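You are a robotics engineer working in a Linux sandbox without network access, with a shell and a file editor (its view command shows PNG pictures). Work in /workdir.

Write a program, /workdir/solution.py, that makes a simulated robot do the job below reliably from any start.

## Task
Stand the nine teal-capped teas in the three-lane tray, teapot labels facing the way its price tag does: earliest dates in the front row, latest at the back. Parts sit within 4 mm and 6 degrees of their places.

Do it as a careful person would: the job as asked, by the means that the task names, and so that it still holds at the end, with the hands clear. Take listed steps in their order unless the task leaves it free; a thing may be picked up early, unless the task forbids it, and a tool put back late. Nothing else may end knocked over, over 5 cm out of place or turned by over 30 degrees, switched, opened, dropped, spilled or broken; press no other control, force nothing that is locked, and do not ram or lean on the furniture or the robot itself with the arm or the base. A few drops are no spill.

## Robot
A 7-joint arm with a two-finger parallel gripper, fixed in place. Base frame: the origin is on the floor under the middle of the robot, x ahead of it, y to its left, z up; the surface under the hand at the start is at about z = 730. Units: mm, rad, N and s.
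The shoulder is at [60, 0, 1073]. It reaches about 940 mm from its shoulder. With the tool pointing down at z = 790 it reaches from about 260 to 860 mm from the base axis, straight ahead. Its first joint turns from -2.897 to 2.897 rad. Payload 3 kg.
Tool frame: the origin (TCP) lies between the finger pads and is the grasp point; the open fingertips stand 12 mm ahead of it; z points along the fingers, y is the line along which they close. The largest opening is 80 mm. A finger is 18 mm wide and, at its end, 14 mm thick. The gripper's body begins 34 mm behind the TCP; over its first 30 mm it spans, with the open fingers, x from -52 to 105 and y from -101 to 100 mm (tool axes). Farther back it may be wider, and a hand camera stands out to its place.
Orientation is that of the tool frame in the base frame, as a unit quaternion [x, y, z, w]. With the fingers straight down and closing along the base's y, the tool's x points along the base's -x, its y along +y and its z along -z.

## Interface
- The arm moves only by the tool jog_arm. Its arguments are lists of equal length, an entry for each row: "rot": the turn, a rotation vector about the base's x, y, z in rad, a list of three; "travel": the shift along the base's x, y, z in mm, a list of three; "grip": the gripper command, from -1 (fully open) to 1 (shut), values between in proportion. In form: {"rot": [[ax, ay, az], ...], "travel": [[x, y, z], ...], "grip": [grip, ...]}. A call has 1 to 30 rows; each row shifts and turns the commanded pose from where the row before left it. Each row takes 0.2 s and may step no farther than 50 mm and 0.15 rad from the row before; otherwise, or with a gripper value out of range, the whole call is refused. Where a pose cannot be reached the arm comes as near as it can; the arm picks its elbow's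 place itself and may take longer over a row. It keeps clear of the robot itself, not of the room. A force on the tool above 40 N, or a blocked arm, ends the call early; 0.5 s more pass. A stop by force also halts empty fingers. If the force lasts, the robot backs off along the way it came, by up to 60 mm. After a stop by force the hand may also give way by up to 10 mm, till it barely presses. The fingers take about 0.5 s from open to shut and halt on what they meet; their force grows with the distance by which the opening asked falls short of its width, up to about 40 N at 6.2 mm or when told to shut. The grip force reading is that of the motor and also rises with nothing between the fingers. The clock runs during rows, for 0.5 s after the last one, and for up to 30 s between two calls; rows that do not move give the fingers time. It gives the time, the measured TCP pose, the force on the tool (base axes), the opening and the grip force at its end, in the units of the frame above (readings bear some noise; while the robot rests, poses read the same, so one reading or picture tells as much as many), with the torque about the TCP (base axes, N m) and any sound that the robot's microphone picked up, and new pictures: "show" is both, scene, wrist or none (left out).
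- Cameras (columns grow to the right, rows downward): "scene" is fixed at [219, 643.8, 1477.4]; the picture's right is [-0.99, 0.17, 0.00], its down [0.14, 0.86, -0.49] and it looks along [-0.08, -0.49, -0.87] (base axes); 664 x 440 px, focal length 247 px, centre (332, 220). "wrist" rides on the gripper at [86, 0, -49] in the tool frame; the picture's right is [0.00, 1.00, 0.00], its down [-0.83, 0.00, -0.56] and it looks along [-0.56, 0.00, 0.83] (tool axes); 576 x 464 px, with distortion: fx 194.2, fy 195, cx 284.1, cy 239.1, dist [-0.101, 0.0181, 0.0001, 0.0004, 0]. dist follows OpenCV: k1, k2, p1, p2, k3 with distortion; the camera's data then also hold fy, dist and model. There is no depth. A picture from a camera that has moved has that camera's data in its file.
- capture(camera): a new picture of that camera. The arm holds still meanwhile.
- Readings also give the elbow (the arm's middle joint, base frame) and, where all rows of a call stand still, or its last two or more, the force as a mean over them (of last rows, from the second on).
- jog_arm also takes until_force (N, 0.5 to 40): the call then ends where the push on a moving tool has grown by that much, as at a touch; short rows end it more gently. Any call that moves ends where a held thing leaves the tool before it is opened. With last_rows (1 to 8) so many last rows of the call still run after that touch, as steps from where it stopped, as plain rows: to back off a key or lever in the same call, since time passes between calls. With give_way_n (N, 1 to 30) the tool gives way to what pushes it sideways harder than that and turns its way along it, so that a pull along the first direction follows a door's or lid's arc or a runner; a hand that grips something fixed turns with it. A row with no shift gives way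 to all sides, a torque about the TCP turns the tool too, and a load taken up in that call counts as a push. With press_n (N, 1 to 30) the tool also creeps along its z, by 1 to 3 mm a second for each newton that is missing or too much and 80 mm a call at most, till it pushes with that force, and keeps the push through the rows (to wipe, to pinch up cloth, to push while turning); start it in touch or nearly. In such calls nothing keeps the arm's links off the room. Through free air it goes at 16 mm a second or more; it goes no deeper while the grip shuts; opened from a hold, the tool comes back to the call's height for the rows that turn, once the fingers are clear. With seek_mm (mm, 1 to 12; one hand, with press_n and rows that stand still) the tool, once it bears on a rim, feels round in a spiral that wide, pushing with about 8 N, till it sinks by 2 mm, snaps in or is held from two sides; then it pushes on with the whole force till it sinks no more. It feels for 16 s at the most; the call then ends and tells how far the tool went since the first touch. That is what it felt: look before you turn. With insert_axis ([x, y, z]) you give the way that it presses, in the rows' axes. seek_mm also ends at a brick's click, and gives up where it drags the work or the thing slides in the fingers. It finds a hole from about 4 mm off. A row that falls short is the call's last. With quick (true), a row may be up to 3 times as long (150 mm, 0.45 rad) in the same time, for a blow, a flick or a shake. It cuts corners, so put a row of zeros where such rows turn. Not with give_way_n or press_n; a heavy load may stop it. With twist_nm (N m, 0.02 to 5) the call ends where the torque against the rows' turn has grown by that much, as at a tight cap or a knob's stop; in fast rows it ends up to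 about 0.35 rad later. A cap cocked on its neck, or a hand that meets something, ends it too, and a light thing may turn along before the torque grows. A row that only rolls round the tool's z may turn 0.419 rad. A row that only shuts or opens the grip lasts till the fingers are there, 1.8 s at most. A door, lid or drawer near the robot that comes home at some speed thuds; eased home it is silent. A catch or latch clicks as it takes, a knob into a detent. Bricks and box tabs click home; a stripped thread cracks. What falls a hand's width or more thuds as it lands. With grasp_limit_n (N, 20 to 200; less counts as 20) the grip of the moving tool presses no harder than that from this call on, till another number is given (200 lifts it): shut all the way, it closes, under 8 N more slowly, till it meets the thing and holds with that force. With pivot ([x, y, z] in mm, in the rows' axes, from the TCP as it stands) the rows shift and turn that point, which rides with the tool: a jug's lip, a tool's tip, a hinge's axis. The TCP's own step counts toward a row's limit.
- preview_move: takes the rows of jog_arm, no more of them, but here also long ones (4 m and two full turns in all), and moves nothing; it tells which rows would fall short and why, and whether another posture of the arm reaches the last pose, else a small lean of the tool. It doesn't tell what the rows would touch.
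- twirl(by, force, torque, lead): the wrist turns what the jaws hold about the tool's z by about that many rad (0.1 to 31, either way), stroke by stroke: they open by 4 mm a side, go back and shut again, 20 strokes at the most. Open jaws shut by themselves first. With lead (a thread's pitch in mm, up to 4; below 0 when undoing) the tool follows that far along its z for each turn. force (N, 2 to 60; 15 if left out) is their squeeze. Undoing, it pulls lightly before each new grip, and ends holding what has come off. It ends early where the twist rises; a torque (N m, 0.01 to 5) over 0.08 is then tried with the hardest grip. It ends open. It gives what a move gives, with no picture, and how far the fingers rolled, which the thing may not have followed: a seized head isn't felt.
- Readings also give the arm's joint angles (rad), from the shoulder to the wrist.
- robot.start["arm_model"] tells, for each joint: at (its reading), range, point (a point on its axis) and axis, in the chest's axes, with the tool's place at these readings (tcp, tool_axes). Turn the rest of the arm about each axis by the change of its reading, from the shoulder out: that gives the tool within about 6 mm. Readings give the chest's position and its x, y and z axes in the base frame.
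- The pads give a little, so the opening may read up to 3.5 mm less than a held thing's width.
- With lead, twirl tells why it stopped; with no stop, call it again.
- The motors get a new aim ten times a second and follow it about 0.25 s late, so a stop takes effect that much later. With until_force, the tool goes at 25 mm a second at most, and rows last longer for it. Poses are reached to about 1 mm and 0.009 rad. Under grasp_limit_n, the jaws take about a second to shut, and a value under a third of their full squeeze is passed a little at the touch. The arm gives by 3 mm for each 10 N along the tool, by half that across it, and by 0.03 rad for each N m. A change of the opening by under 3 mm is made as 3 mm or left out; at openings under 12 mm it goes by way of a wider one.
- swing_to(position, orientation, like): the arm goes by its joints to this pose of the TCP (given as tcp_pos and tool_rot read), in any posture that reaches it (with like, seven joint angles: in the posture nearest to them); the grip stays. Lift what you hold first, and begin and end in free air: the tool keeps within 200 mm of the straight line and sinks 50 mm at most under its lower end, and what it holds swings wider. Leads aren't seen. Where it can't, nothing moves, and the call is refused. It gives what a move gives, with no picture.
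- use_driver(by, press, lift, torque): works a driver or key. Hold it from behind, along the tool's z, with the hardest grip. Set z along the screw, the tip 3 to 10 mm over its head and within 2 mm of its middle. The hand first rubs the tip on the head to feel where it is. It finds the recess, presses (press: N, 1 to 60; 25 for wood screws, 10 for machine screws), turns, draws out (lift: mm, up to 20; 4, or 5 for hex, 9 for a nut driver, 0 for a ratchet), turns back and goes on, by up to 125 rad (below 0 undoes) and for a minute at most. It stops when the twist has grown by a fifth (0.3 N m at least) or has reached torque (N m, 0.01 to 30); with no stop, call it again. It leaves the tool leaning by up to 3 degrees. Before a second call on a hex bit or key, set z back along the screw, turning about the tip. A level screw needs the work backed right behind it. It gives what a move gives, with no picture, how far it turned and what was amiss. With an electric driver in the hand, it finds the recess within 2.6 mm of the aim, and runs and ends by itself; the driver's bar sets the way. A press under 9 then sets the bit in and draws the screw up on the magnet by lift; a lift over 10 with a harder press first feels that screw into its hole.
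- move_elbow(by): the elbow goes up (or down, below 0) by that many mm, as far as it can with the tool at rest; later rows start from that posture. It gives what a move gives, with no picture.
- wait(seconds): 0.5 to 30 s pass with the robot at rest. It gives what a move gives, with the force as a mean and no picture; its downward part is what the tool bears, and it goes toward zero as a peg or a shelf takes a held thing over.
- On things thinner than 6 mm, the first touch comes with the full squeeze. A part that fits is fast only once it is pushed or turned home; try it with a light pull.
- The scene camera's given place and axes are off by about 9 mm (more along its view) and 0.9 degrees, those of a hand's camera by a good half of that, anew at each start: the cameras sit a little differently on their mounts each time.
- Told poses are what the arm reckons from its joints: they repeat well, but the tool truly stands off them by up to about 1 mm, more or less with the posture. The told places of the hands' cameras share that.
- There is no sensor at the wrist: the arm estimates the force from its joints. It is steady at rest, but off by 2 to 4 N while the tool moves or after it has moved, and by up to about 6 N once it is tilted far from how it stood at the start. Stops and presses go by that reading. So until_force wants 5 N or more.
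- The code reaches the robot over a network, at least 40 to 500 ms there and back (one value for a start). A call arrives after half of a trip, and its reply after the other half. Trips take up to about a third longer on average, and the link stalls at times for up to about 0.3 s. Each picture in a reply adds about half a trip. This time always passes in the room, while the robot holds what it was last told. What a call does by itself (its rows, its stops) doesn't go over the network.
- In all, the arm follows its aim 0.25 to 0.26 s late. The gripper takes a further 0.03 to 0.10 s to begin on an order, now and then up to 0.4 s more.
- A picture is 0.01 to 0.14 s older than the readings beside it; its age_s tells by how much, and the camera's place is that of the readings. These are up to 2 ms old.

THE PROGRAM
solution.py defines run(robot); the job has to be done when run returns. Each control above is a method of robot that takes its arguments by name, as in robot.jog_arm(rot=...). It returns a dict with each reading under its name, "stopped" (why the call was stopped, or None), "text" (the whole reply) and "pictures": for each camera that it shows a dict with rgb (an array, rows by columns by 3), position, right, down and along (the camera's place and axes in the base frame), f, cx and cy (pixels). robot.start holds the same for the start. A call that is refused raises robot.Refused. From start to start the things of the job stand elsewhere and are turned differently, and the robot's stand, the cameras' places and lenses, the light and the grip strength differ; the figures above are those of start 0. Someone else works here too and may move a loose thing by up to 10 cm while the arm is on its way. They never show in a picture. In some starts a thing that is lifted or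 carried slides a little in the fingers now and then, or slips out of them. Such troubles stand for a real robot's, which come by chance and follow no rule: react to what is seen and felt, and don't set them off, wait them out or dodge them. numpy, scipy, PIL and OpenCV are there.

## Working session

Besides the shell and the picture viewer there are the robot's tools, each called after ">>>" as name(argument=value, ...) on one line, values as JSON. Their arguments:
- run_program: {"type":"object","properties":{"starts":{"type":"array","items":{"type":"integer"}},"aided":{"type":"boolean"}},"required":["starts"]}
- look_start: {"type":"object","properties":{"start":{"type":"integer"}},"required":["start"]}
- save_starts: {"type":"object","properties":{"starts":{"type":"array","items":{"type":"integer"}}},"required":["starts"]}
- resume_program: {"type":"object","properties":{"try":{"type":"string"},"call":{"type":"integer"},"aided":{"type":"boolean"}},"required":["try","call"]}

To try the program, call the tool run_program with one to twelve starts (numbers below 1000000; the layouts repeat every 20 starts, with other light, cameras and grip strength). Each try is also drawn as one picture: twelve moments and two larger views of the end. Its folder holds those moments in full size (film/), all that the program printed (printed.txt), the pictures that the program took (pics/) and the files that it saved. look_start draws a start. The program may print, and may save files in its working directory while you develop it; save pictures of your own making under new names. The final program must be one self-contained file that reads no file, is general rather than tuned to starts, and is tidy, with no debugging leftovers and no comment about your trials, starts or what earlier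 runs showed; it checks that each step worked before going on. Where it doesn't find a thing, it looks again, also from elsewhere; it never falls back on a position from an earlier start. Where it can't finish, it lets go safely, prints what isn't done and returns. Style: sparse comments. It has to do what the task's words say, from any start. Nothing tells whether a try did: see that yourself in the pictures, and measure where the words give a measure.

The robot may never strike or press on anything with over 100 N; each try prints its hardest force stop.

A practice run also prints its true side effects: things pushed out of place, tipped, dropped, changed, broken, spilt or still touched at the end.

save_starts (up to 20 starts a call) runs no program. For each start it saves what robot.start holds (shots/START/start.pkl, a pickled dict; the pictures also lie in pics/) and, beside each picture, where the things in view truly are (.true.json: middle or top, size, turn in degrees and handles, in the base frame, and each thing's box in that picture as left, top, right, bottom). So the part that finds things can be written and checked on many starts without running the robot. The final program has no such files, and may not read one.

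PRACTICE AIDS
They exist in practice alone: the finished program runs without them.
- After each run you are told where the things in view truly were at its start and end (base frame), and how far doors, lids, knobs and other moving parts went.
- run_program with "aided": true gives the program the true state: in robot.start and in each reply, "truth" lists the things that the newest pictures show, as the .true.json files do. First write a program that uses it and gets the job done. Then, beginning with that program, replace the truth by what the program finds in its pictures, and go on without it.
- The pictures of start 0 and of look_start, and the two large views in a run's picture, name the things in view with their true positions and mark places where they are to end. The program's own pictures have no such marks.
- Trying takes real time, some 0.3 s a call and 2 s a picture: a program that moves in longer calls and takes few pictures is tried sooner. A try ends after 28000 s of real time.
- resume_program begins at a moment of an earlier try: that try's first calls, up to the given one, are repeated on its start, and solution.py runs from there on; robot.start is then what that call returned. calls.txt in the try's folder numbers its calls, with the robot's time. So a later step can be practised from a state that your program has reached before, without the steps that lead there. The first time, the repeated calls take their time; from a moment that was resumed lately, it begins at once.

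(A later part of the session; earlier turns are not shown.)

View /workdir/dev/scene0.png

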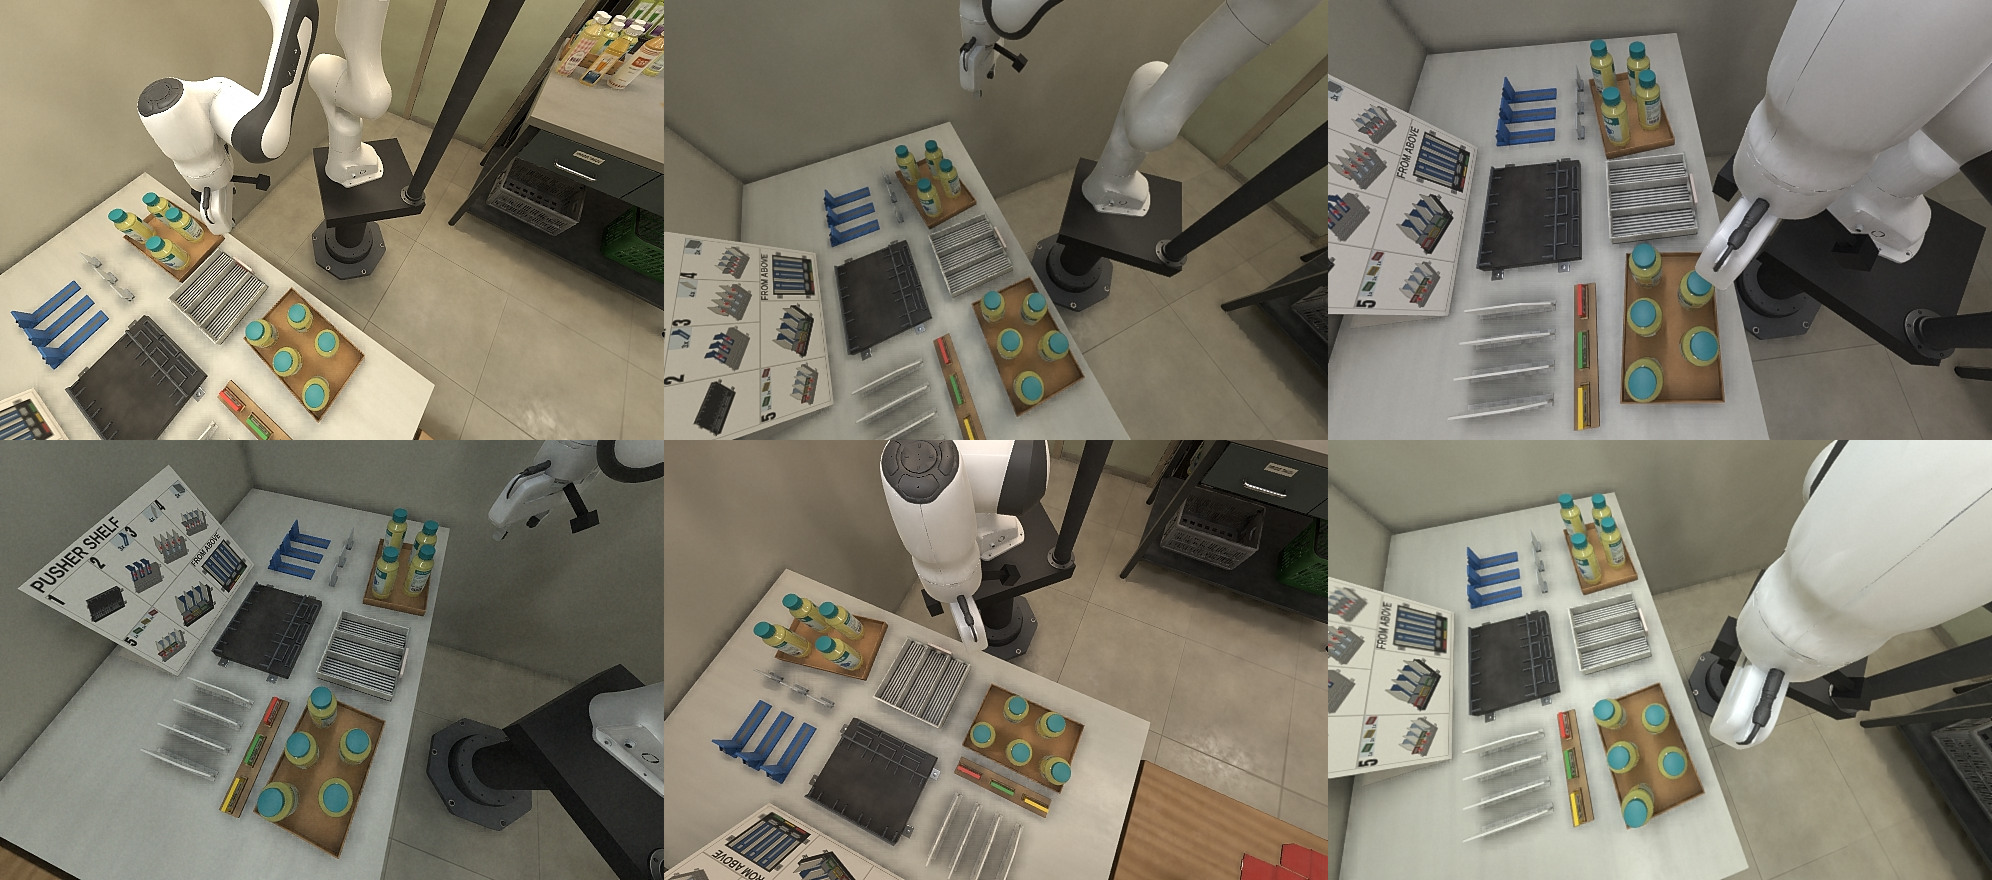

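View /workdir/dev/wrist6.png

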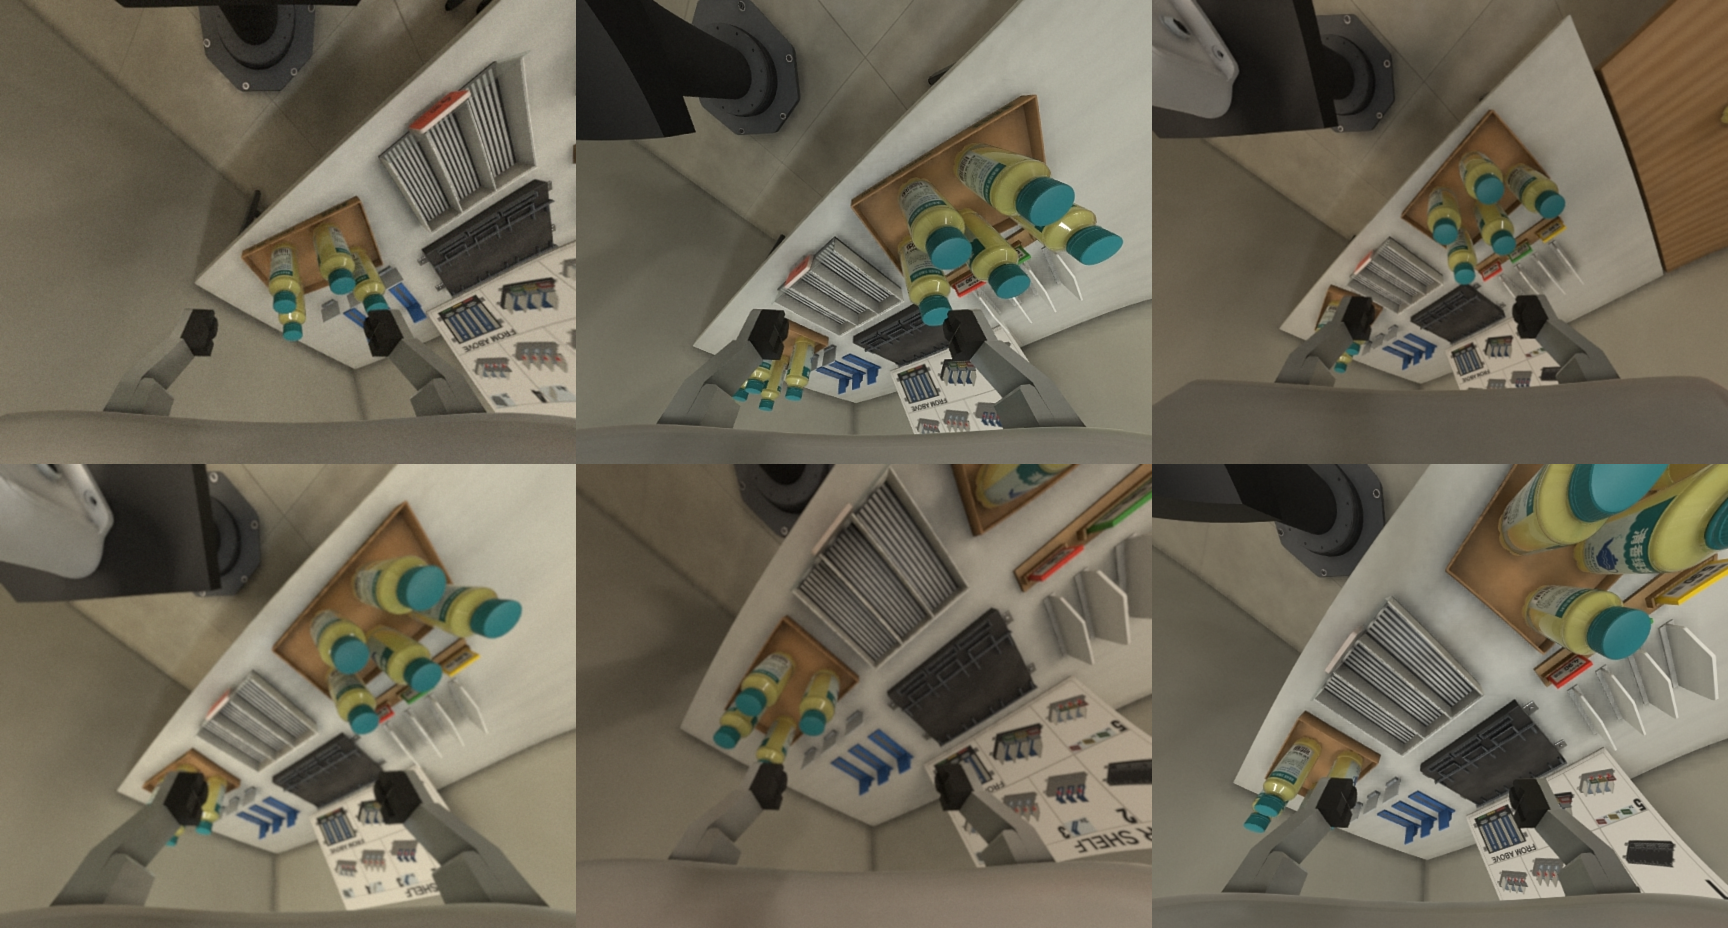

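```bash
cd /workdir; cat > dev/base.py <<'E'
import numpy as np, cv2, pickle
from scipy.spatial.transform import Rotation as Rot
def Rz(a): return Rot.from_rotvec([0,0,a]).as_matrix()
def Ry(a): return Rot.from_rotvec([0,a,0]).as_matrix()
DOWN=np.diag([-1.,1,-1])
CAM=np.array([86.,0,-49])
class H:
    def __init__(s,robot):
        s.r=robot; s.st=robot.start; s.log=[]
    def pose(s): return np.array(s.st['tcp_pos']),Rot.from_quat(s.st['tool_rot']).as_matrix()
    def go(s,p,R,grip=-1,step=45,show=None,**k):
        p0,R0=s.pose(); d=np.array(p)-p0; w=Rot.from_matrix(R@R0.T).as_rotvec()
        n=int(max(1,np.ceil(np.linalg.norm(d)/step),np.ceil(np.linalg.norm(w)/.14)))
        while n>0:
            m=min(n,29)
            s.st=s.r.jog_arm(rot=[list(w/n)]*m+[[0,0,0]],travel=[list(d/n)]*m+[[0,0,0]],grip=[grip]*(m+1),**k)
            d=d*(1-m/n); w=w*(1-m/n); n-=m
        print('go',np.round(p),s.st['tcp_pos'],s.st['stopped'],s.st['joint angles'],s.st['contact_force'],s.st['opening'],s.st['grasp_force'],s.st['clock'])
    def pic(s,name,cam='wrist'):
        r=s.r.capture(camera=cam); 
        pickle.dump((s.st,r),open(name+'.pkl','wb')); return r
E
cat dev/base.py > solution.py; cat >> solution.py <<'E'
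def run(robot):
    h=H(robot)
    print(robot.start['truth'])
    def look(cam,az,tilt,name):
        R=Rz(az)@Ry(-tilt)@DOWN
        h.go(np.array(cam)-R@CAM,R); r=h.pic(name); return r
    a=np.radians(45); u=np.array([np.cos(a),np.sin(a),0])
    T=np.array([505,406,0.])
    r=look(T+[0,0,950]-u*100,a,0,'t0')
    print({k:v for k,v in r.items() if k!='pictures'})
    look(T+[0,0,900]-u*40,a,-.3,'t1')
    look(T+[0,0,860]-u*170,a,0,'t2')
    look(T+[0,0,1000]-u*170,a,0,'t3')
    for i,B in enumerate([(279,528),(222,598),(600,200),(674,132)]):
        B=np.array([*B,0.])
        look(B+[0,0,1000]-u*170,a,0,f'b{i}a')
        look(B+[0,0,925]-u*170,a,0,f'b{i}b')
        look(B+[0,0,880]-u*170,a,0.7,f'b{i}c')
        look(B+[0,0,890]-u*110,a,0.7,f'b{i}d')
        look(B+[0,0,1000]-u*170,a,0.3,f'b{i}e')
E
```

```text
(no output)
```

>>> run_program(starts=[0], aided=true)

```text
start 0: the program ran to its end; ended at 46 s after 48 calls; force stops 0; side effects: none; picture: runs/003_start0/film.png
truly, at the start (base frame, mm): teal-capped tea bottle middle [261.0, 689.0, 807.0], turned 149.0 degrees; teal-capped tea bottle middle [319.0, 619.0, 807.0], turned 24.0 degrees; teal-capped tea bottle middle [376.0, 548.0, 807.0], turned 109.0 degrees; teal-capped tea bottle middle [222.0, 598.0, 807.0], turned -171.0 degrees; teal-capped tea bottle middle [279.0, 528.0, 807.0], turned 134.0 degrees; teal-capped tea bottle middle [635.0, 286.0, 807.0], turned 168.0 degrees; teal-capped tea bottle middle [757.0, 176.0, 807.0], turned -17.0 degrees; teal-capped tea bottle middle [674.0, 132.0, 807.0], turned 128.0 degrees; teal-capped tea bottle middle [600.0, 200.0, 807.0], turned 68.0 degrees; teal bottle cap middle [600.0, 200.0, 875.0], turned 68.0 degrees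; teal bottle cap middle [635.0, 286.0, 875.0], turned 168.0 degrees; three-lane tray middle [505.0, 406.0, 753.0], turned -45.0 degrees; teal bottle cap middle [376.0, 548.0, 875.0], turned 109.0 degrees; teal bottle cap middle [279.0, 528.0, 875.0], turned 134.0 degrees; teal bottle cap middle [674.0, 132.0, 875.0], turned 128.0 degrees; teal bottle cap middle [319.0, 619.0, 875.0], turned 24.0 degrees
truly, at the end (base frame, mm): teal-capped tea bottle middle [261.0, 689.0, 807.0], turned 149.0 degrees; teal-capped tea bottle middle [319.0, 619.0, 807.0], turned 24.0 degrees; teal-capped tea bottle middle [376.0, 548.0, 807.0], turned 109.0 degrees; teal-capped tea bottle middle [222.0, 598.0, 807.0], turned -171.0 degrees; teal-capped tea bottle middle [279.0, 528.0, 807.0], turned 134.0 degrees; teal-capped tea bottle middle [635.0, 286.0, 807.0], turned 168.0 degrees; teal-capped tea bottle middle [757.0, 176.0, 807.0], turned -17.0 degrees; teal-capped tea bottle middle [674.0, 132.0, 807.0], turned 128.0 degrees; teal-capped tea bottle middle [600.0, 200.0, 807.0], turned 68.0 degrees; teal bottle cap middle [674.0, 132.0, 875.0], turned 128.0 degrees; teal bottle cap middle [600.0, 200.0, 875.0], turned 68.0 degrees; teal bottle cap middle [757.0, 176.0, 875.0], turned -17.0 degrees; teal bottle cap middle [635.0, 286.0, 875.0], turned 168.0 degrees; shallow tea case middle [666.0, 199.0, 743.0], turned -42.0 degrees; front stop middle [844.0, 302.0, 756.0], turned -45.0 degrees; front stop middle [906.0, 240.0, 756.0], turned -45.0 degrees
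0.468] [0.2, -0.2, 1.9] 79.9 0.1 9.2
go [220. 469. 876.] [219.6, 468.8, 875.8] None [0.88, 0.195, 0.351, 2.412, -0.129, 0.557, 0.552] [0.7, -0.6, 0.8] 79.9 0.0 10.6
go [228. 477. 898.] [227.5, 476.4, 898.9] None [2.419, 0.428, -0.993, 2.69, 0.342, -0.34, 0.426] [-0.9, -1.3, 1.1] 79.9 0.1 14.4
go [270. 519. 908.] [271.1, 519.1, 907.6] None [2.194, 0.456, -0.892, 2.529, 0.236, -0.269, 0.426] [-1.6, -1.4, 0.9] 79.9 0.1 15.7
go [227. 476. 979.] [226.7, 476.2, 977.8] None [2.251, -0.152, -1.023, 2.503, -0.552, 0.504, 0.888] [-1.0, -1.4, 1.1] 79.9 0.0 18.3
go [163. 539. 951.] [162.4, 539.2, 951.5] None [2.285, 0.258, -0.918, 2.192, 0.288, 0.812, 0.389] [-0.5, 0.3, 1.3] 79.9 0.0 19.9
go [163. 539. 876.] [162.5, 538.1, 876.2] None [2.192, 0.436, -0.801, 2.208, 0.492, 0.682, 0.264] [-0.3, -0.6, 1.0] 79.9 0.0 21.3
go [171. 547. 898.] [170.5, 546.3, 897.4] None [2.429, 0.52, -1.148, 2.339, -1.354, -0.056, 2.056] [-1.0, -1.7, 2.2] 79.9 0.1 24.4
go [213. 589. 908.] [213.0, 589.8, 908.3] None [2.175, 0.511, -0.951, 2.232, -1.1, -0.016, 1.738] [0.3, -2.4, 1.2] 79.9 0.0 25.8
go [170. 546. 979.] [170.2, 545.9, 978.5] None [1.749, 0.063, -0.361, 2.332, -0.295, 0.52, 0.845] [-0.4, 0.4, 0.8] 79.9 0.0 27.4
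go [541. 141. 951.] [540.9, 139.5, 951.2] None [1.401, 0.073, -1.117, 2.37, 0.099, 0.74, -0.576] [-0.5, -0.9, 1.3] 79.9 0.0 30.9
go [541. 141. 876.] [540.6, 140.6, 875.5] None [1.25, 0.339, -0.929, 2.377, 0.475, 0.613, -0.834] [-0.4, -0.2, 2.6] 79.9 0.1 32.3
go [549. 149. 898.] [548.7, 149.3, 898.0] None [0.874, 0.161, -0.538, 2.456, 1.892, 0.36, -2.21] [-0.5, -1.3, 0.6] 79.9 0.0 34.5
go [591. 191. 908.] [591.0, 191.4, 908.2] None [0.881, 0.262, -0.496, 2.307, 1.806, 0.356, -2.037] [-1.4, -0.8, 1.2] 79.9 0.1 36.0
go [548. 148. 979.] [547.5, 147.5, 978.7] None [1.009, -0.098, -0.733, 2.506, 0.18, 0.454, -0.667] [0.5, -0.3, 0.6] 79.9 0.0 37.8
go [615.  73. 951.] [615.2, 73.0, 950.6] None [0.887, 0.262, -0.773, 2.154, 0.248, 0.812, -0.829] [-0.5, 1.0, 0.9] 79.9 0.0 39.4
go [615.  73. 876.] [614.2, 72.1, 876.3] None [0.789, 0.414, -0.658, 2.173, 0.405, 0.681, -0.935] [-0.1, 0.5, 1.7] 79.9 0.2 40.8
go [623.  81. 898.] [622.7, 80.1, 898.3] None [0.38, 0.265, -0.244, 2.293, 1.611, 0.449, -2.094] [-0.3, -1.7, 0.9] 79.9 0.1 42.9
go [665. 123. 908.] [664.8, 123.4, 907.6] None [0.419, 0.349, -0.215, 2.15, 1.538, 0.412, -1.941] [-1.3, -1.9, 0.6] 79.9 0.1 44.3
go [622.  80. 979.] [622.0, 79.8, 979.1] None [0.586, 0.103, -0.468, 2.278, 0.433, 0.574, -0.998] [0.4, -0.1, 1.5] 79.9 0.0 45.9
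```

```bash
cd /workdir; ls runs/003_start0 runs/003_start0/*/; head -c 2500 runs/003_start0/calls.txt; sed -n 3,3p runs/003_start0/printed.txt; cat > dev/mont.py <<'E'
import sys,pickle,cv2,numpy as np
out,cols,sc=sys.argv[1],int(sys.argv[2]),float(sys.argv[3])
ims=[]
for f in sys.argv[4:]:
    if f.endswith('pkl'):
        im=list(pickle.load(open(f,'rb'))[1]['pictures'].values())[0]['rgb'][:,:,::-1]
    else: im=cv2.imread(f)
    im=cv2.resize(im,None,fx=sc,fy=sc,interpolation=cv2.INTER_CUBIC if sc>1 else cv2.INTER_AREA)
    if ims: im=cv2.resize(im,ims[0].shape[1::-1])
    ims.append(im)
while len(ims)%cols: ims.append(ims[0]*0)
cv2.imwrite(out,np.vstack([np.hstack(ims[i:i+cols]) for i in range(0,len(ims),cols)]))
E
cd runs/003_start0; python3 ../../dev/mont.py ../../dev/m.png 2 1.5 t?.pkl;  python3 ../../dev/mont.py ../../dev/m2.png 2 1.6 b?d.pkl
```

```text
runs/003_start0:
b0a.pkl
b0b.pkl
b0c.pkl
b0d.pkl
b0e.pkl
b1a.pkl
b1b.pkl
b1c.pkl
b1d.pkl
b1e.pkl
b2a.pkl
b2b.pkl
b2c.pkl
b2d.pkl
b2e.pkl
b3a.pkl
b3b.pkl
b3c.pkl
b3d.pkl
b3e.pkl
calls.txt
film
film.png
pics
printed.txt
solution.py
t0.pkl
t1.pkl
t2.pkl
t3.pkl

runs/003_start0/film/:
00_0s.png
01_5s.png
02_11s.png
03_11s.png
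04_16s.png
05_21s.png
06_27s.png
07_32s.png
08_38s.png
09_38s.png
10_43s.png
11_46s.png

runs/003_start0/pics/:
000_scene.json
000_scene.png
000_wrist.json
000_wrist.png
002_wrist.json
002_wrist.png
004_wrist.json
004_wrist.png
007_wrist.json
007_wrist.png
009_wrist.json
009_wrist.png
011_wrist.json
011_wrist.png
014_wrist.json
014_wrist.png
016_wrist.json
016_wrist.png
019_wrist.json
019_wrist.png
021_wrist.json
021_wrist.png
023_wrist.json
023_wrist.png
026_wrist.json
026_wrist.png
028_wrist.json
028_wrist.png
030_wrist.json
030_wrist.png
033_wrist.json
033_wrist.png
035_wrist.json
035_wrist.png
037_wrist.json
037_wrist.png
040_wrist.json
040_wrist.png
042_wrist.json
042_wrist.png
045_wrist.json
045_wrist.png
047_wrist.json
047_wrist.png
049_wrist.json
049_wrist.png
052_wrist.json
052_wrist.png
054_wrist.json
054_wrist.png
056_wrist.json
056_wrist.png
1 2.0 s jog_arm
2 2.1 s capture
3 3.5 s jog_arm
4 3.7 s capture
5 5.3 s jog_arm
6 5.4 s capture
7 7.0 s jog_arm
8 7.1 s capture
9 9.2 s jog_arm
10 9.3 s capture
11 10.6 s jog_arm
12 10.7 s capture
13 14.4 s jog_arm
14 14.5 s capture
15 15.7 s jog_arm
16 15.8 s capture
17 18.3 s jog_arm
18 18.4 s capture
19 19.9 s jog_arm
20 20.0 s capture
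21 21.3 s jog_arm
22 21.4 s capture
23 24.4 s jog_arm
24 24.6 s capture
25 25.8 s jog_arm
26 25.9 s capture
27 27.4 s jog_arm
28 27.5 s capture
29 30.9 s jog_arm
30 31.0 s capture
31 32.3 s jog_arm
32 32.4 s capture
33 34.5 s jog_arm
34 34.6 s capture
35 36.0 s jog_arm
36 36.1 s capture
37 37.8 s jog_arm
38 37.9 s capture
39 39.4 s jog_arm
40 39.5 s capture
41 40.8 s jog_arm
42 40.9 s capture
43 42.9 s jog_arm
44 43.0 s capture
45 44.3 s jog_arm
46 44.4 s capture
47 45.9 s jog_arm
48 46.0 s capture
{'stopped': None, 'text': 'taken', 'taken': '', 'truth': [{'name': 'teal-capped tea bottle', 'centre': [261.0, 689.0, 807.0], 'size': [58.0, 56.0, 146.0], 'yaw': 149.0, 'tilt': 0, 'foot_top_z': [734.0, 880.0]}, {'name': 'teal-capped tea bottle', 'centre': [319.0, 619.0, 807.0], 'size': [58.0, 56.0, 146.0], 'yaw': 24.0, 'tilt': 0, 'foot_top_z': [734.0, 880.0]}, {'name': 'teal-capped tea bottle', 'centre': [376.0, 548.0, 807.0], 'size': [58.0, 56.0, 146.0], 'yaw': 109.0, 'tilt': 0, 'foot_top_z': [734.0, 880.0]}, {'name': 'teal-capped tea bottle', 'centre': [222.0, 598.0, 807.0], 'size': [58.0, 56.0, 146.0], 'yaw': -171.0, 'tilt': 0, 'foot_top_z': [734.0, 880.0]}, {'name': 'teal-capped tea bottle', 'centre': [279.0, 528.0, 807.0], 'size': [58.0, 56.0, 146.0], 'yaw': 134.0, 'tilt': 0, 'foot_top_z': [734.0, 880.0]}, {'name': 'teal-capped tea bottle', 'centre': [635.0, 286.0, 807.0], 'size': [58.0, 56.0, 146.0], 'yaw': 168.0, 'tilt': 0, 'foot_top_z': [734.0, 880.0]}, {'name': 'teal-capped tea bottle', 'centre': [757.0, 176.0, 807.0], 'size': [58.0, 56.0, 146.0], 'yaw': -17.0, 'tilt': 0, 'foot_top_z': [734.0, 880.0]}, {'name': 'teal-capped tea bottle', 'centre': [674.0, 132.0, 807.0], 'size': [58.0, 56.0, 146.0], 'yaw': 128.0, 'tilt': 0, 'foot_top_z': [734.0, 880.0]}, {'name': 'teal-capped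 tea bottle', 'centre': [600.0, 200.0, 807.0], 'size': [58.0, 56.0, 146.0], 'yaw': 68.0, 'tilt': 0, 'foot_top_z': [734.0, 880.0]}, {'name': 'three-lane tray', 'centre': [505.0, 406.0, 753.0], 'size': [198.0, 198.0, 46.0], 'yaw': -45.0, 'tilt': 0, 'foot_top_z': [730.0, 776.0]}, {'name': 'teal bottle cap', 'centre': [635.0, 286.0, 875.0], 'size': [40.0, 39.0, 16.0], 'yaw': 168.0, 'tilt': 0, 'foot_top_z': [867.0, 884.0]}, {'name': 'teal bottle cap', 'centre': [376.0, 548.0, 875.0], 'size': [40.0, 39.0, 16.0], 'yaw': 109.0, 'tilt': 0, 'foot_top_z': [867.0, 884.0]}, {'name': 'teal bottle cap', 'centre': [600.0, 200.0, 875.0], 'size': [40.0, 39.0, 16.0], 'yaw': 68.0, 'tilt': 0, 'foot_top_z': [867.0, 884.0]}, {'name': 'teal bottle cap', 'centre': [279.0, 528.0, 875.0], 'size': [40.0, 39.0, 16.0], 'yaw': 134.0, 'tilt': 0, 'foot_top_z': [867.0, 884.0]}, {'name': 'teal bottle cap', 'centre': [319.0, 619.0, 875.0], 'size': [40.0, 39.0, 16.0], 'yaw': 24.0, 'tilt': 0, 'foot_top_z': [867.0, 884.0]}, {'name': 'shallow tea case', 'centre': [666.0, 199.0, 743.0], 'size': [270.0, 180.0, 26.0], 'yaw': -42.0, 'tilt': 0, 'foot_top_z': [730.0, 756.0]}]}
```

View /workdir/dev/m.png

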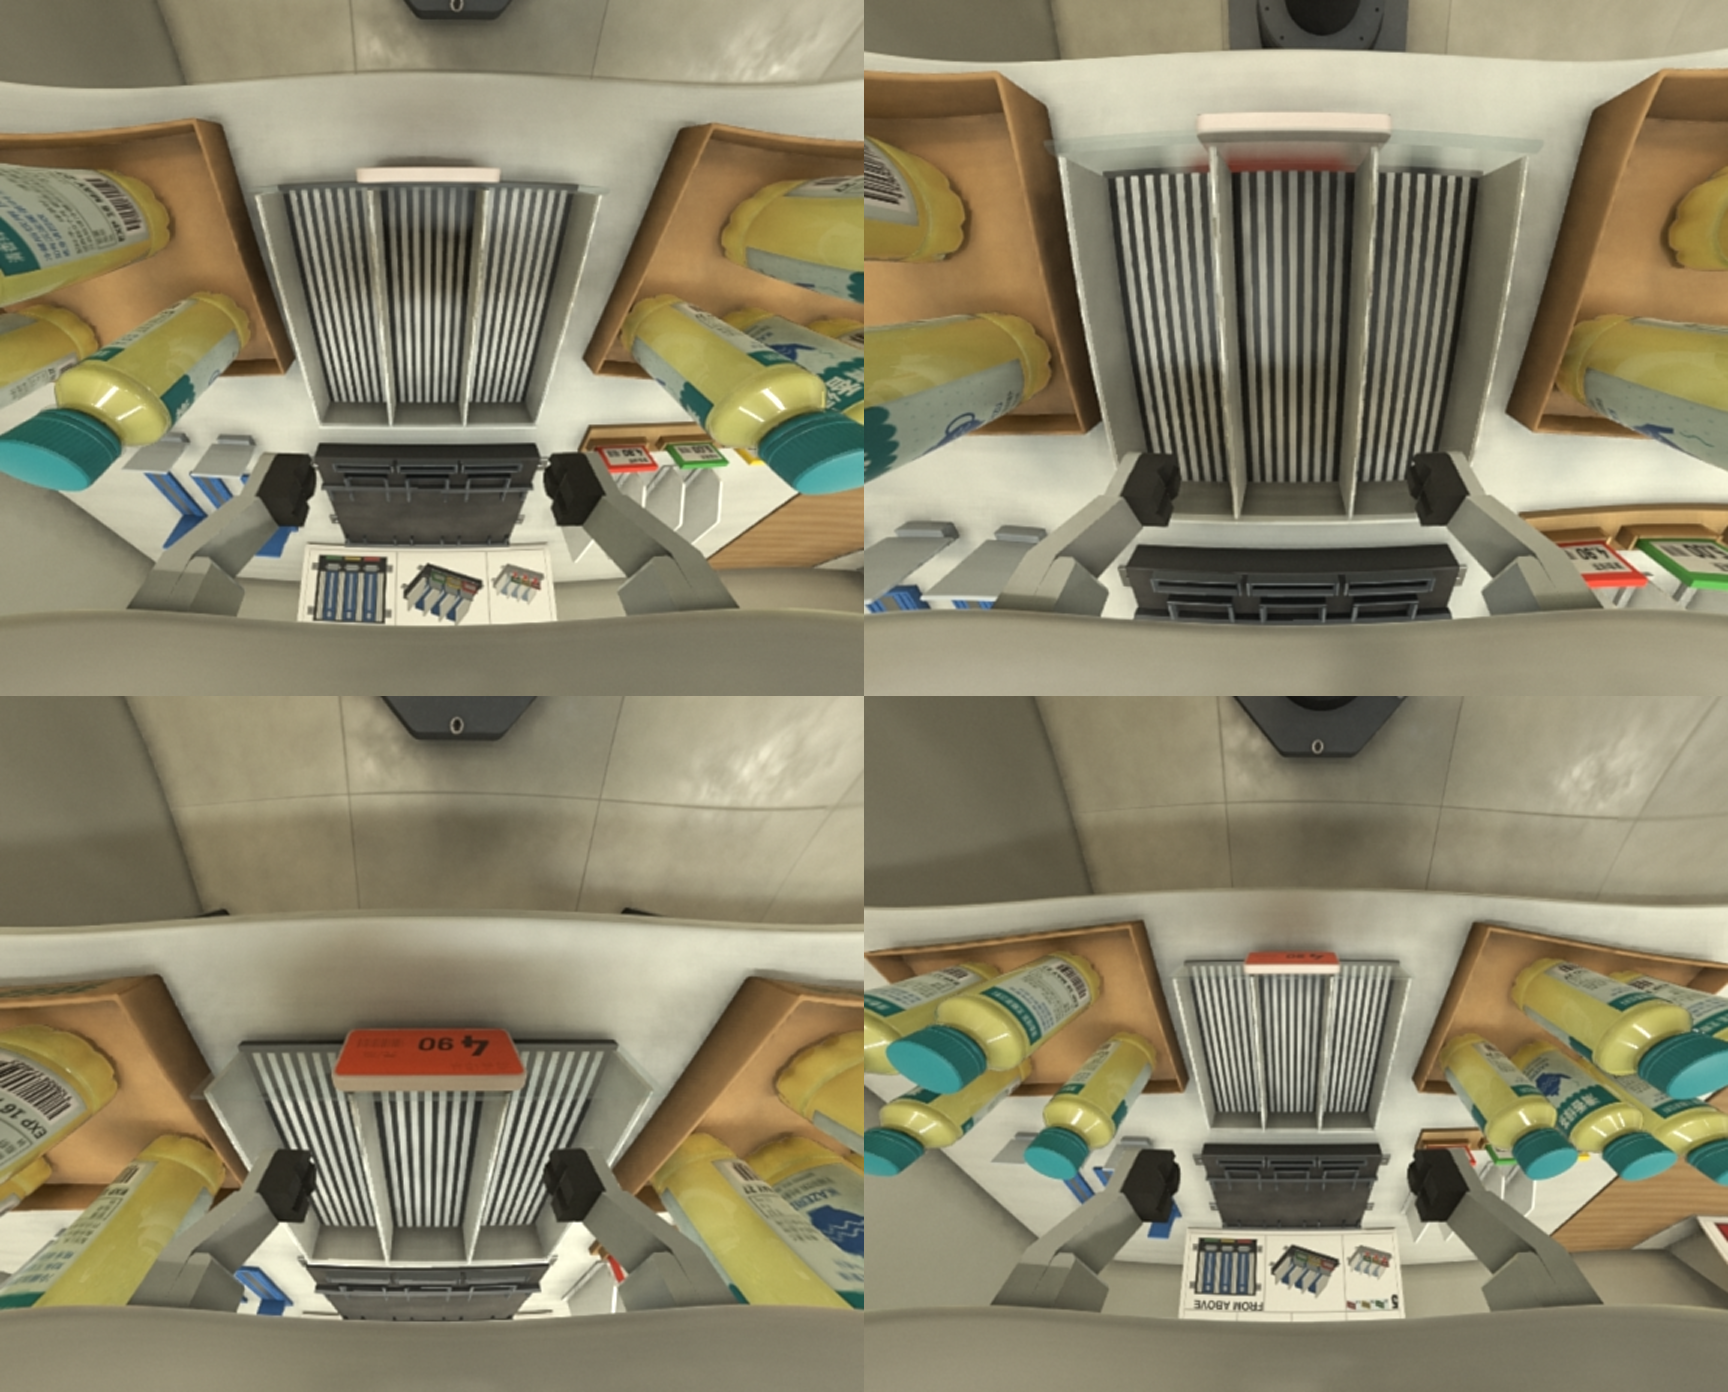

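View /workdir/dev/m2.png

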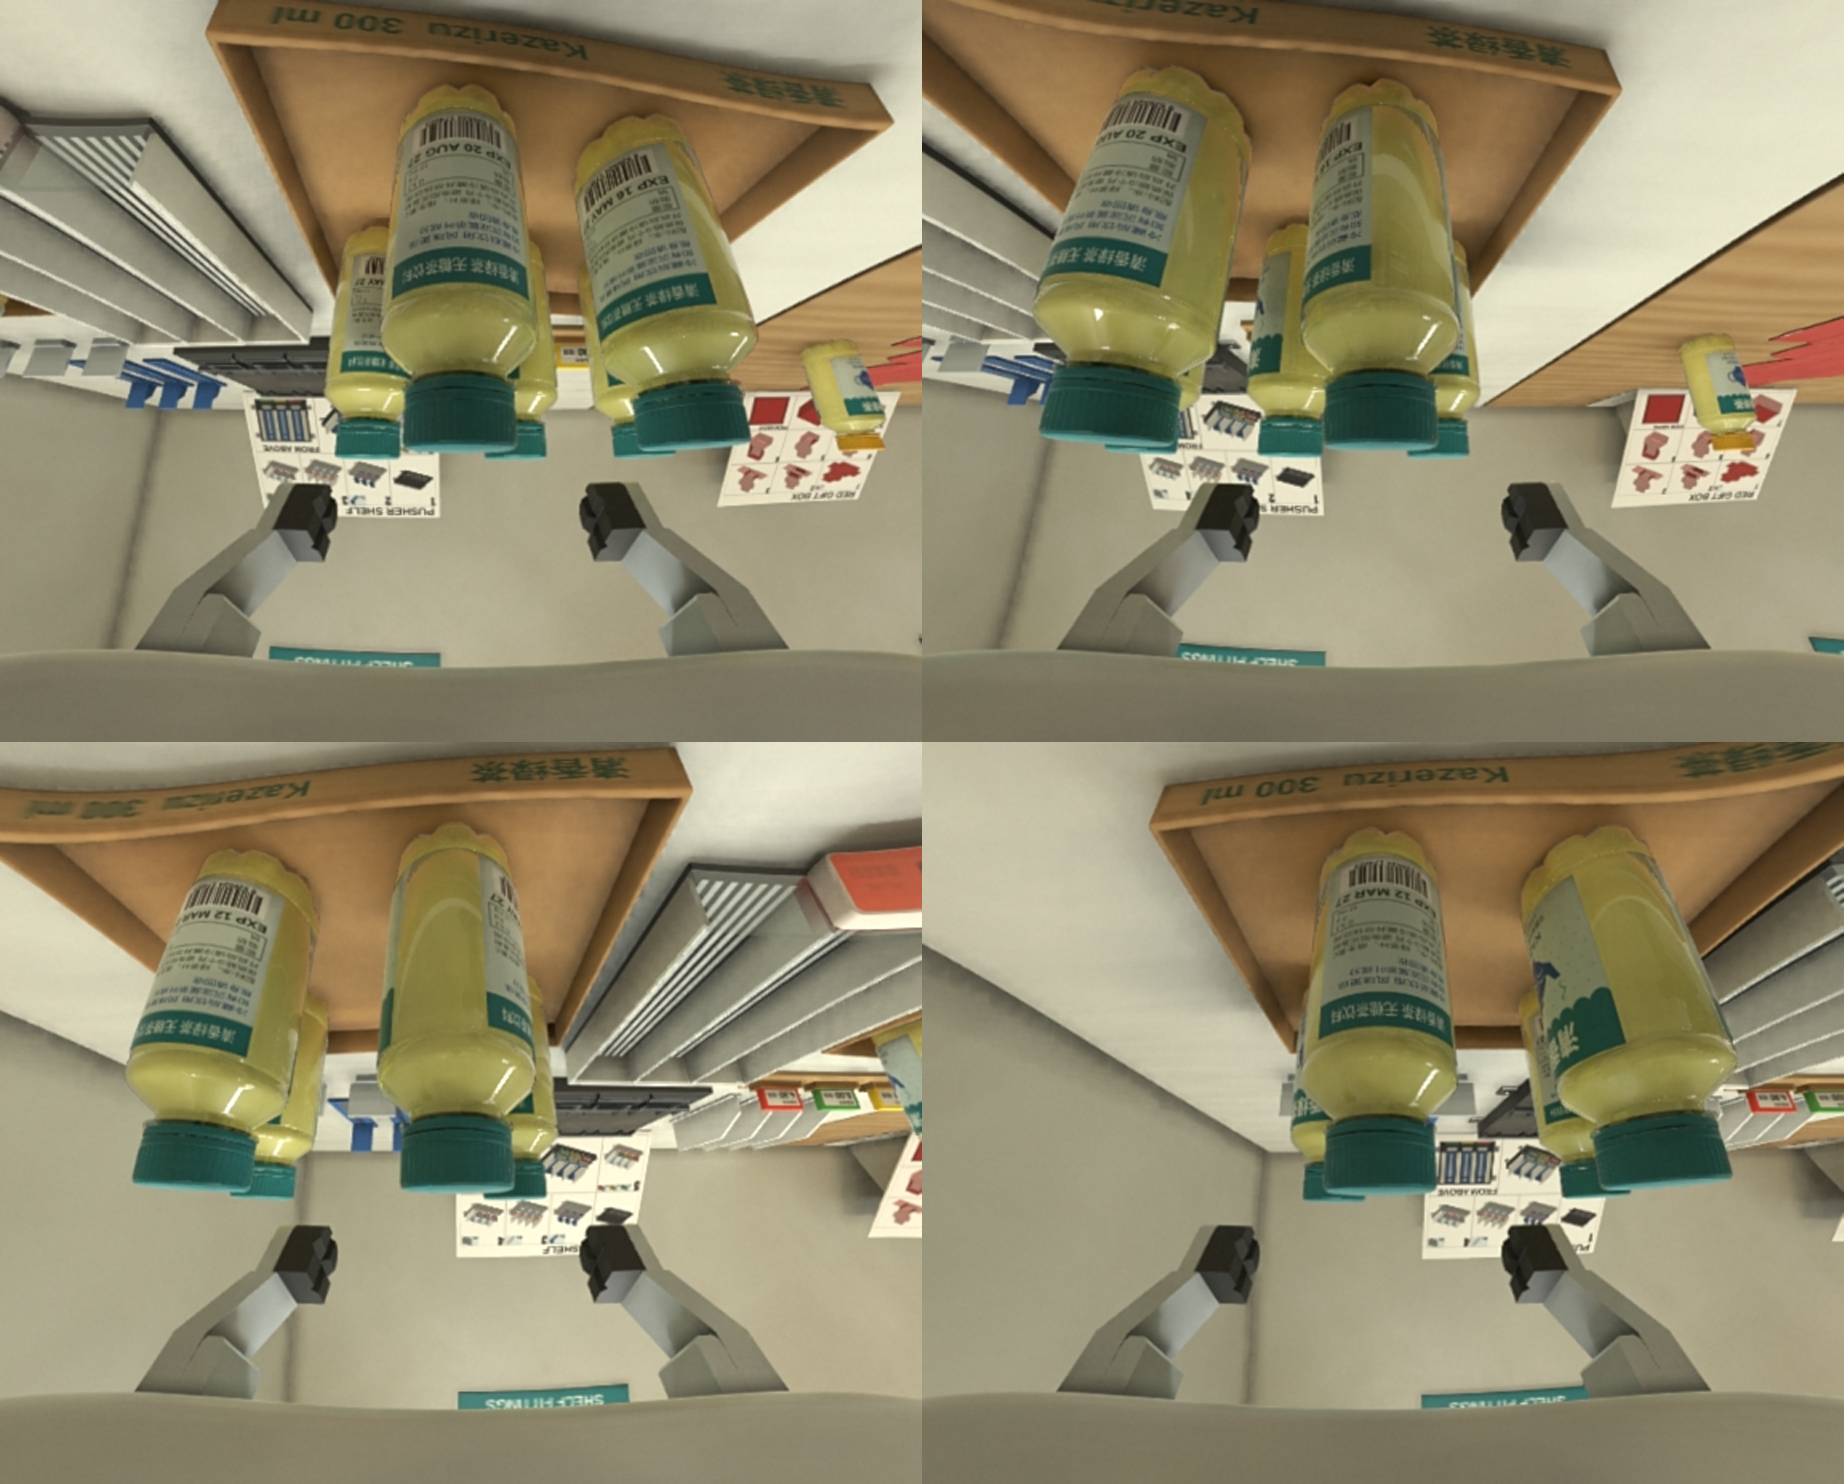

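View /workdir/runs/003_start0/film.png

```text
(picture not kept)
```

```bash
cd /workdir; fc-list | head -30; python3 -c "
import PIL; print(PIL.__version__)
from PIL import ImageFont,features
print(features.check('freetype2')); f=ImageFont.load_default(20); print(f.getname())"; ls /usr/share/fonts 2>/dev/null; python3 -c "import matplotlib; print(matplotlib.__file__)"; free -g
```

```text
12.3.0
True
('Aileron', 'Regular')
               total        used        free      shared  buff/cache   available
Mem:               3           0           3           0           0           3
Swap:              0           0           0bash: fc-list: command not found
Traceback (most recent call last):
  File "<string>", line 1, in <module>
    import matplotlib; print(matplotlib.__file__)
    ^^^^^^^^^^^^^^^^^
ModuleNotFoundError: No module named 'matplotlib'
```

```bash
cd /workdir; cat > dev/ba.py <<'E'
import pickle,glob,sys,cv2,numpy as np
from scipy.spatial.transform import Rotation as Rot
from scipy.optimize import least_squares
def load(f):
    st,r=pickle.load(open(f,'rb')); p=r['pictures']['wrist']; p['st']=st; p['truth']=r.get('truth'); return p
def pose(p,c):
    R=np.array([p['right'],p['down'],p['along']]).T; U,_,V=np.linalg.svd(R);R=U@V
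    return p['position']+R@c[:3], R@Rot.from_rotvec(c[3:6]).as_matrix()
def KD(p,c):
    e=np.r_[c[6:],np.zeros(5)]
    return np.array([[p['f']+e[0],0,p['cx']+e[2]],[0,p['fy']+e[1],p['cy']+e[3]],[0,0,1]]),np.array(p['dist'])+[e[4],0,0,0,0]
def rays(p,c,uv):
    K,D=KD(p,c)
    n=cv2.undistortPointsIter(np.array(uv,float).reshape(-1,1,2),K,D,None,None,(3,40,1e-8)).reshape(-1,2)
    o,R=pose(p,c); d=np.c_[n,np.ones(len(n))]@R.T
    return o,d/np.linalg.norm(d,axis=1)[:,None]
def proj(p,c,X):
    K,D=KD(p,c);o,R=pose(p,c); q=(np.asarray(X,float)-o)@R
    x,y=q[...,0]/q[...,2],q[...,1]/q[...,2]; r=x*x+y*y; k=1+D[0]*r+D[1]*r*r
    return np.stack([K[0,0]*(x*k+2*D[2]*x*y+D[3]*(r+2*x*x))+K[0,2],K[1,1]*(y*k+D[2]*(r+2*y*y)+2*D[3]*x*y)+K[1,2]],-1)
def calib(P,intr=False):
    sift=cv2.SIFT_create(contrastThreshold=.02,enable_precise_upscale=True);F=[]
    for p in P:
        m=np.zeros(p['rgb'].shape[:2],np.uint8);m[:295]=1;m[:380,225:350]=1
        k,d=sift.detectAndCompute(cv2.cvtColor(p['rgb'],cv2.COLOR_RGB2GRAY),m);F.append((np.array([a.pt for a in k]),d))
    def res(c,i,j,a,b):
        o1,d1=rays(P[i],c,a);o2,d2=rays(P[j],c,b);t=o2-o1;t/=np.linalg.norm(t)
        n1=np.cross(t,d1);n2=np.cross(t,d2)
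        return 194*(n1*d2).sum(1)/np.sqrt((n1**2).sum(1)+(n2**2).sum(1))
    M=[]
    for i in range(len(P)):
        for j in range(i):
            if np.linalg.norm(P[i]['position']-P[j]['position'])<30: continue
            m=[a for a,b in cv2.BFMatcher().knnMatch(F[i][1],F[j][1],k=2) if a.distance<.7*b.distance]
            if len(m)<8: continue
            a=F[i][0][[x.queryIdx for x in m]];b=F[j][0][[x.trainIdx for x in m]]
            ok=abs(res(np.zeros(6),i,j,a,b))<12
            if ok.sum()>5: M.append((i,j,a[ok],b[ok]))
    out=[]
    for n in((6,11) if intr else (6,)):
        s=least_squares(lambda c:np.concatenate([res(c,*m) for m in M]),np.zeros(n),loss='cauchy',f_scale=.4,x_scale=[1,1,1,.003,.003,.003,1,1,1,1,.003][:n])
        print(np.round(s.x,4),len(s.fun),np.median(abs(s.fun)));out.append(s.x)
    return out[0]
if __name__=='__main__':
    np.set_printoptions(suppress=True)
    c=calib([load(f) for f in sorted(glob.glob(sys.argv[1]+'/*.pkl'))],True); np.save(sys.argv[1]+'/c.npy',c)
E
python3 dev/ba.py runs/003_start0
```

```text
[14.4734  1.2812  2.0167 -0.0015  0.001   0.0018] 4771 0.3518834453443442
[13.2511  1.1766  2.1335 -0.0004 -0.0009  0.0019 -0.2896 -0.1897 -0.8048
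 -0.2372  0.0011] 4771 0.3469496906505113
```

```bash
cd /workdir; cat dev/base.py > solution.py; cat >> solution.py <<'E'
def run(robot):
    h=H(robot)
    def look(B,d,z,az,tilt,name,grip=-1):
        az=np.radians(az);u=np.array([np.cos(az),np.sin(az),0])
        R=Rz(az)@Ry(-tilt)@DOWN
        h.go(np.array([B[0],B[1],z])-d*u-R@CAM,R,grip)
        if name: h.pic(name)
    T=(505,406)
    k=0
    for az,d,z,t in [(45,100,1020,0),(0,60,1000,-.2),(-45,120,980,0),(-45,30,1000,-.3),(20,180,960,.35),(90,100,980,0),(135,120,980,0),(135,20,1000,-.3),(180,100,970,0),(225,130,970,0),(135,100,1000,0),(45,0,1000,-.5),(45,0,900,-.5),(45,50,860,-.2),(45,100,1000,0)]:
        look(T,d,z,az,t,f't{k:02d}');k+=1
    B=(279,528)
    look(B,86,1000,45,0,'g0'); look(B,86,955,45,0,'g1'); look(B,86,924,45,0,'g2')
    h.st=robot.jog_arm(rot=[[0,0,0]]*3,travel=[[0,0,0]]*3,grip=[1]*3); print(h.st['text']); h.pic('g3')
    look(B,86,1000,45,0,'g4',1)
    h.st=robot.wait(seconds=1); print(h.st['text'])
    look((400,400),86,1000,45,0,'g5',1)
    Q=np.array(T)-.707*60
    look(Q,86,1000,45,0,'g6',1)
    look(Q,86,975,45,0,'g7',1)
    h.st=robot.jog_arm(rot=[[0,0,0]]*15,travel=[[0,0,-4]]*15,grip=[1]*15,until_force=6); print(h.st['text']); h.pic('g8')
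    h.st=robot.jog_arm(rot=[[0,0,0]]*3,travel=[[0,0,0]]*3,grip=[-1]*3); print(h.st['text']); h.pic('g9')
    look(Q,86,1000,45,0,'h00');k=1
    for az,d,z,t in [(45,180,960,0),(45,190,850,0),(45,150,830,.5),(45,115,840,.7),(45,110,890,.7),(45,110,960,.3),(0,110,930,.6),(-45,110,930,.6),(45,110,960,0),(90,110,930,.6),(135,110,930,.6),(180,110,930,.5),(225,110,930,.5),(225,120,880,.5),(225,110,1000,0)]:
        look(Q,d,z,az,t,f'h{k:02d}');k+=1
E
```

```text
(no output)
```

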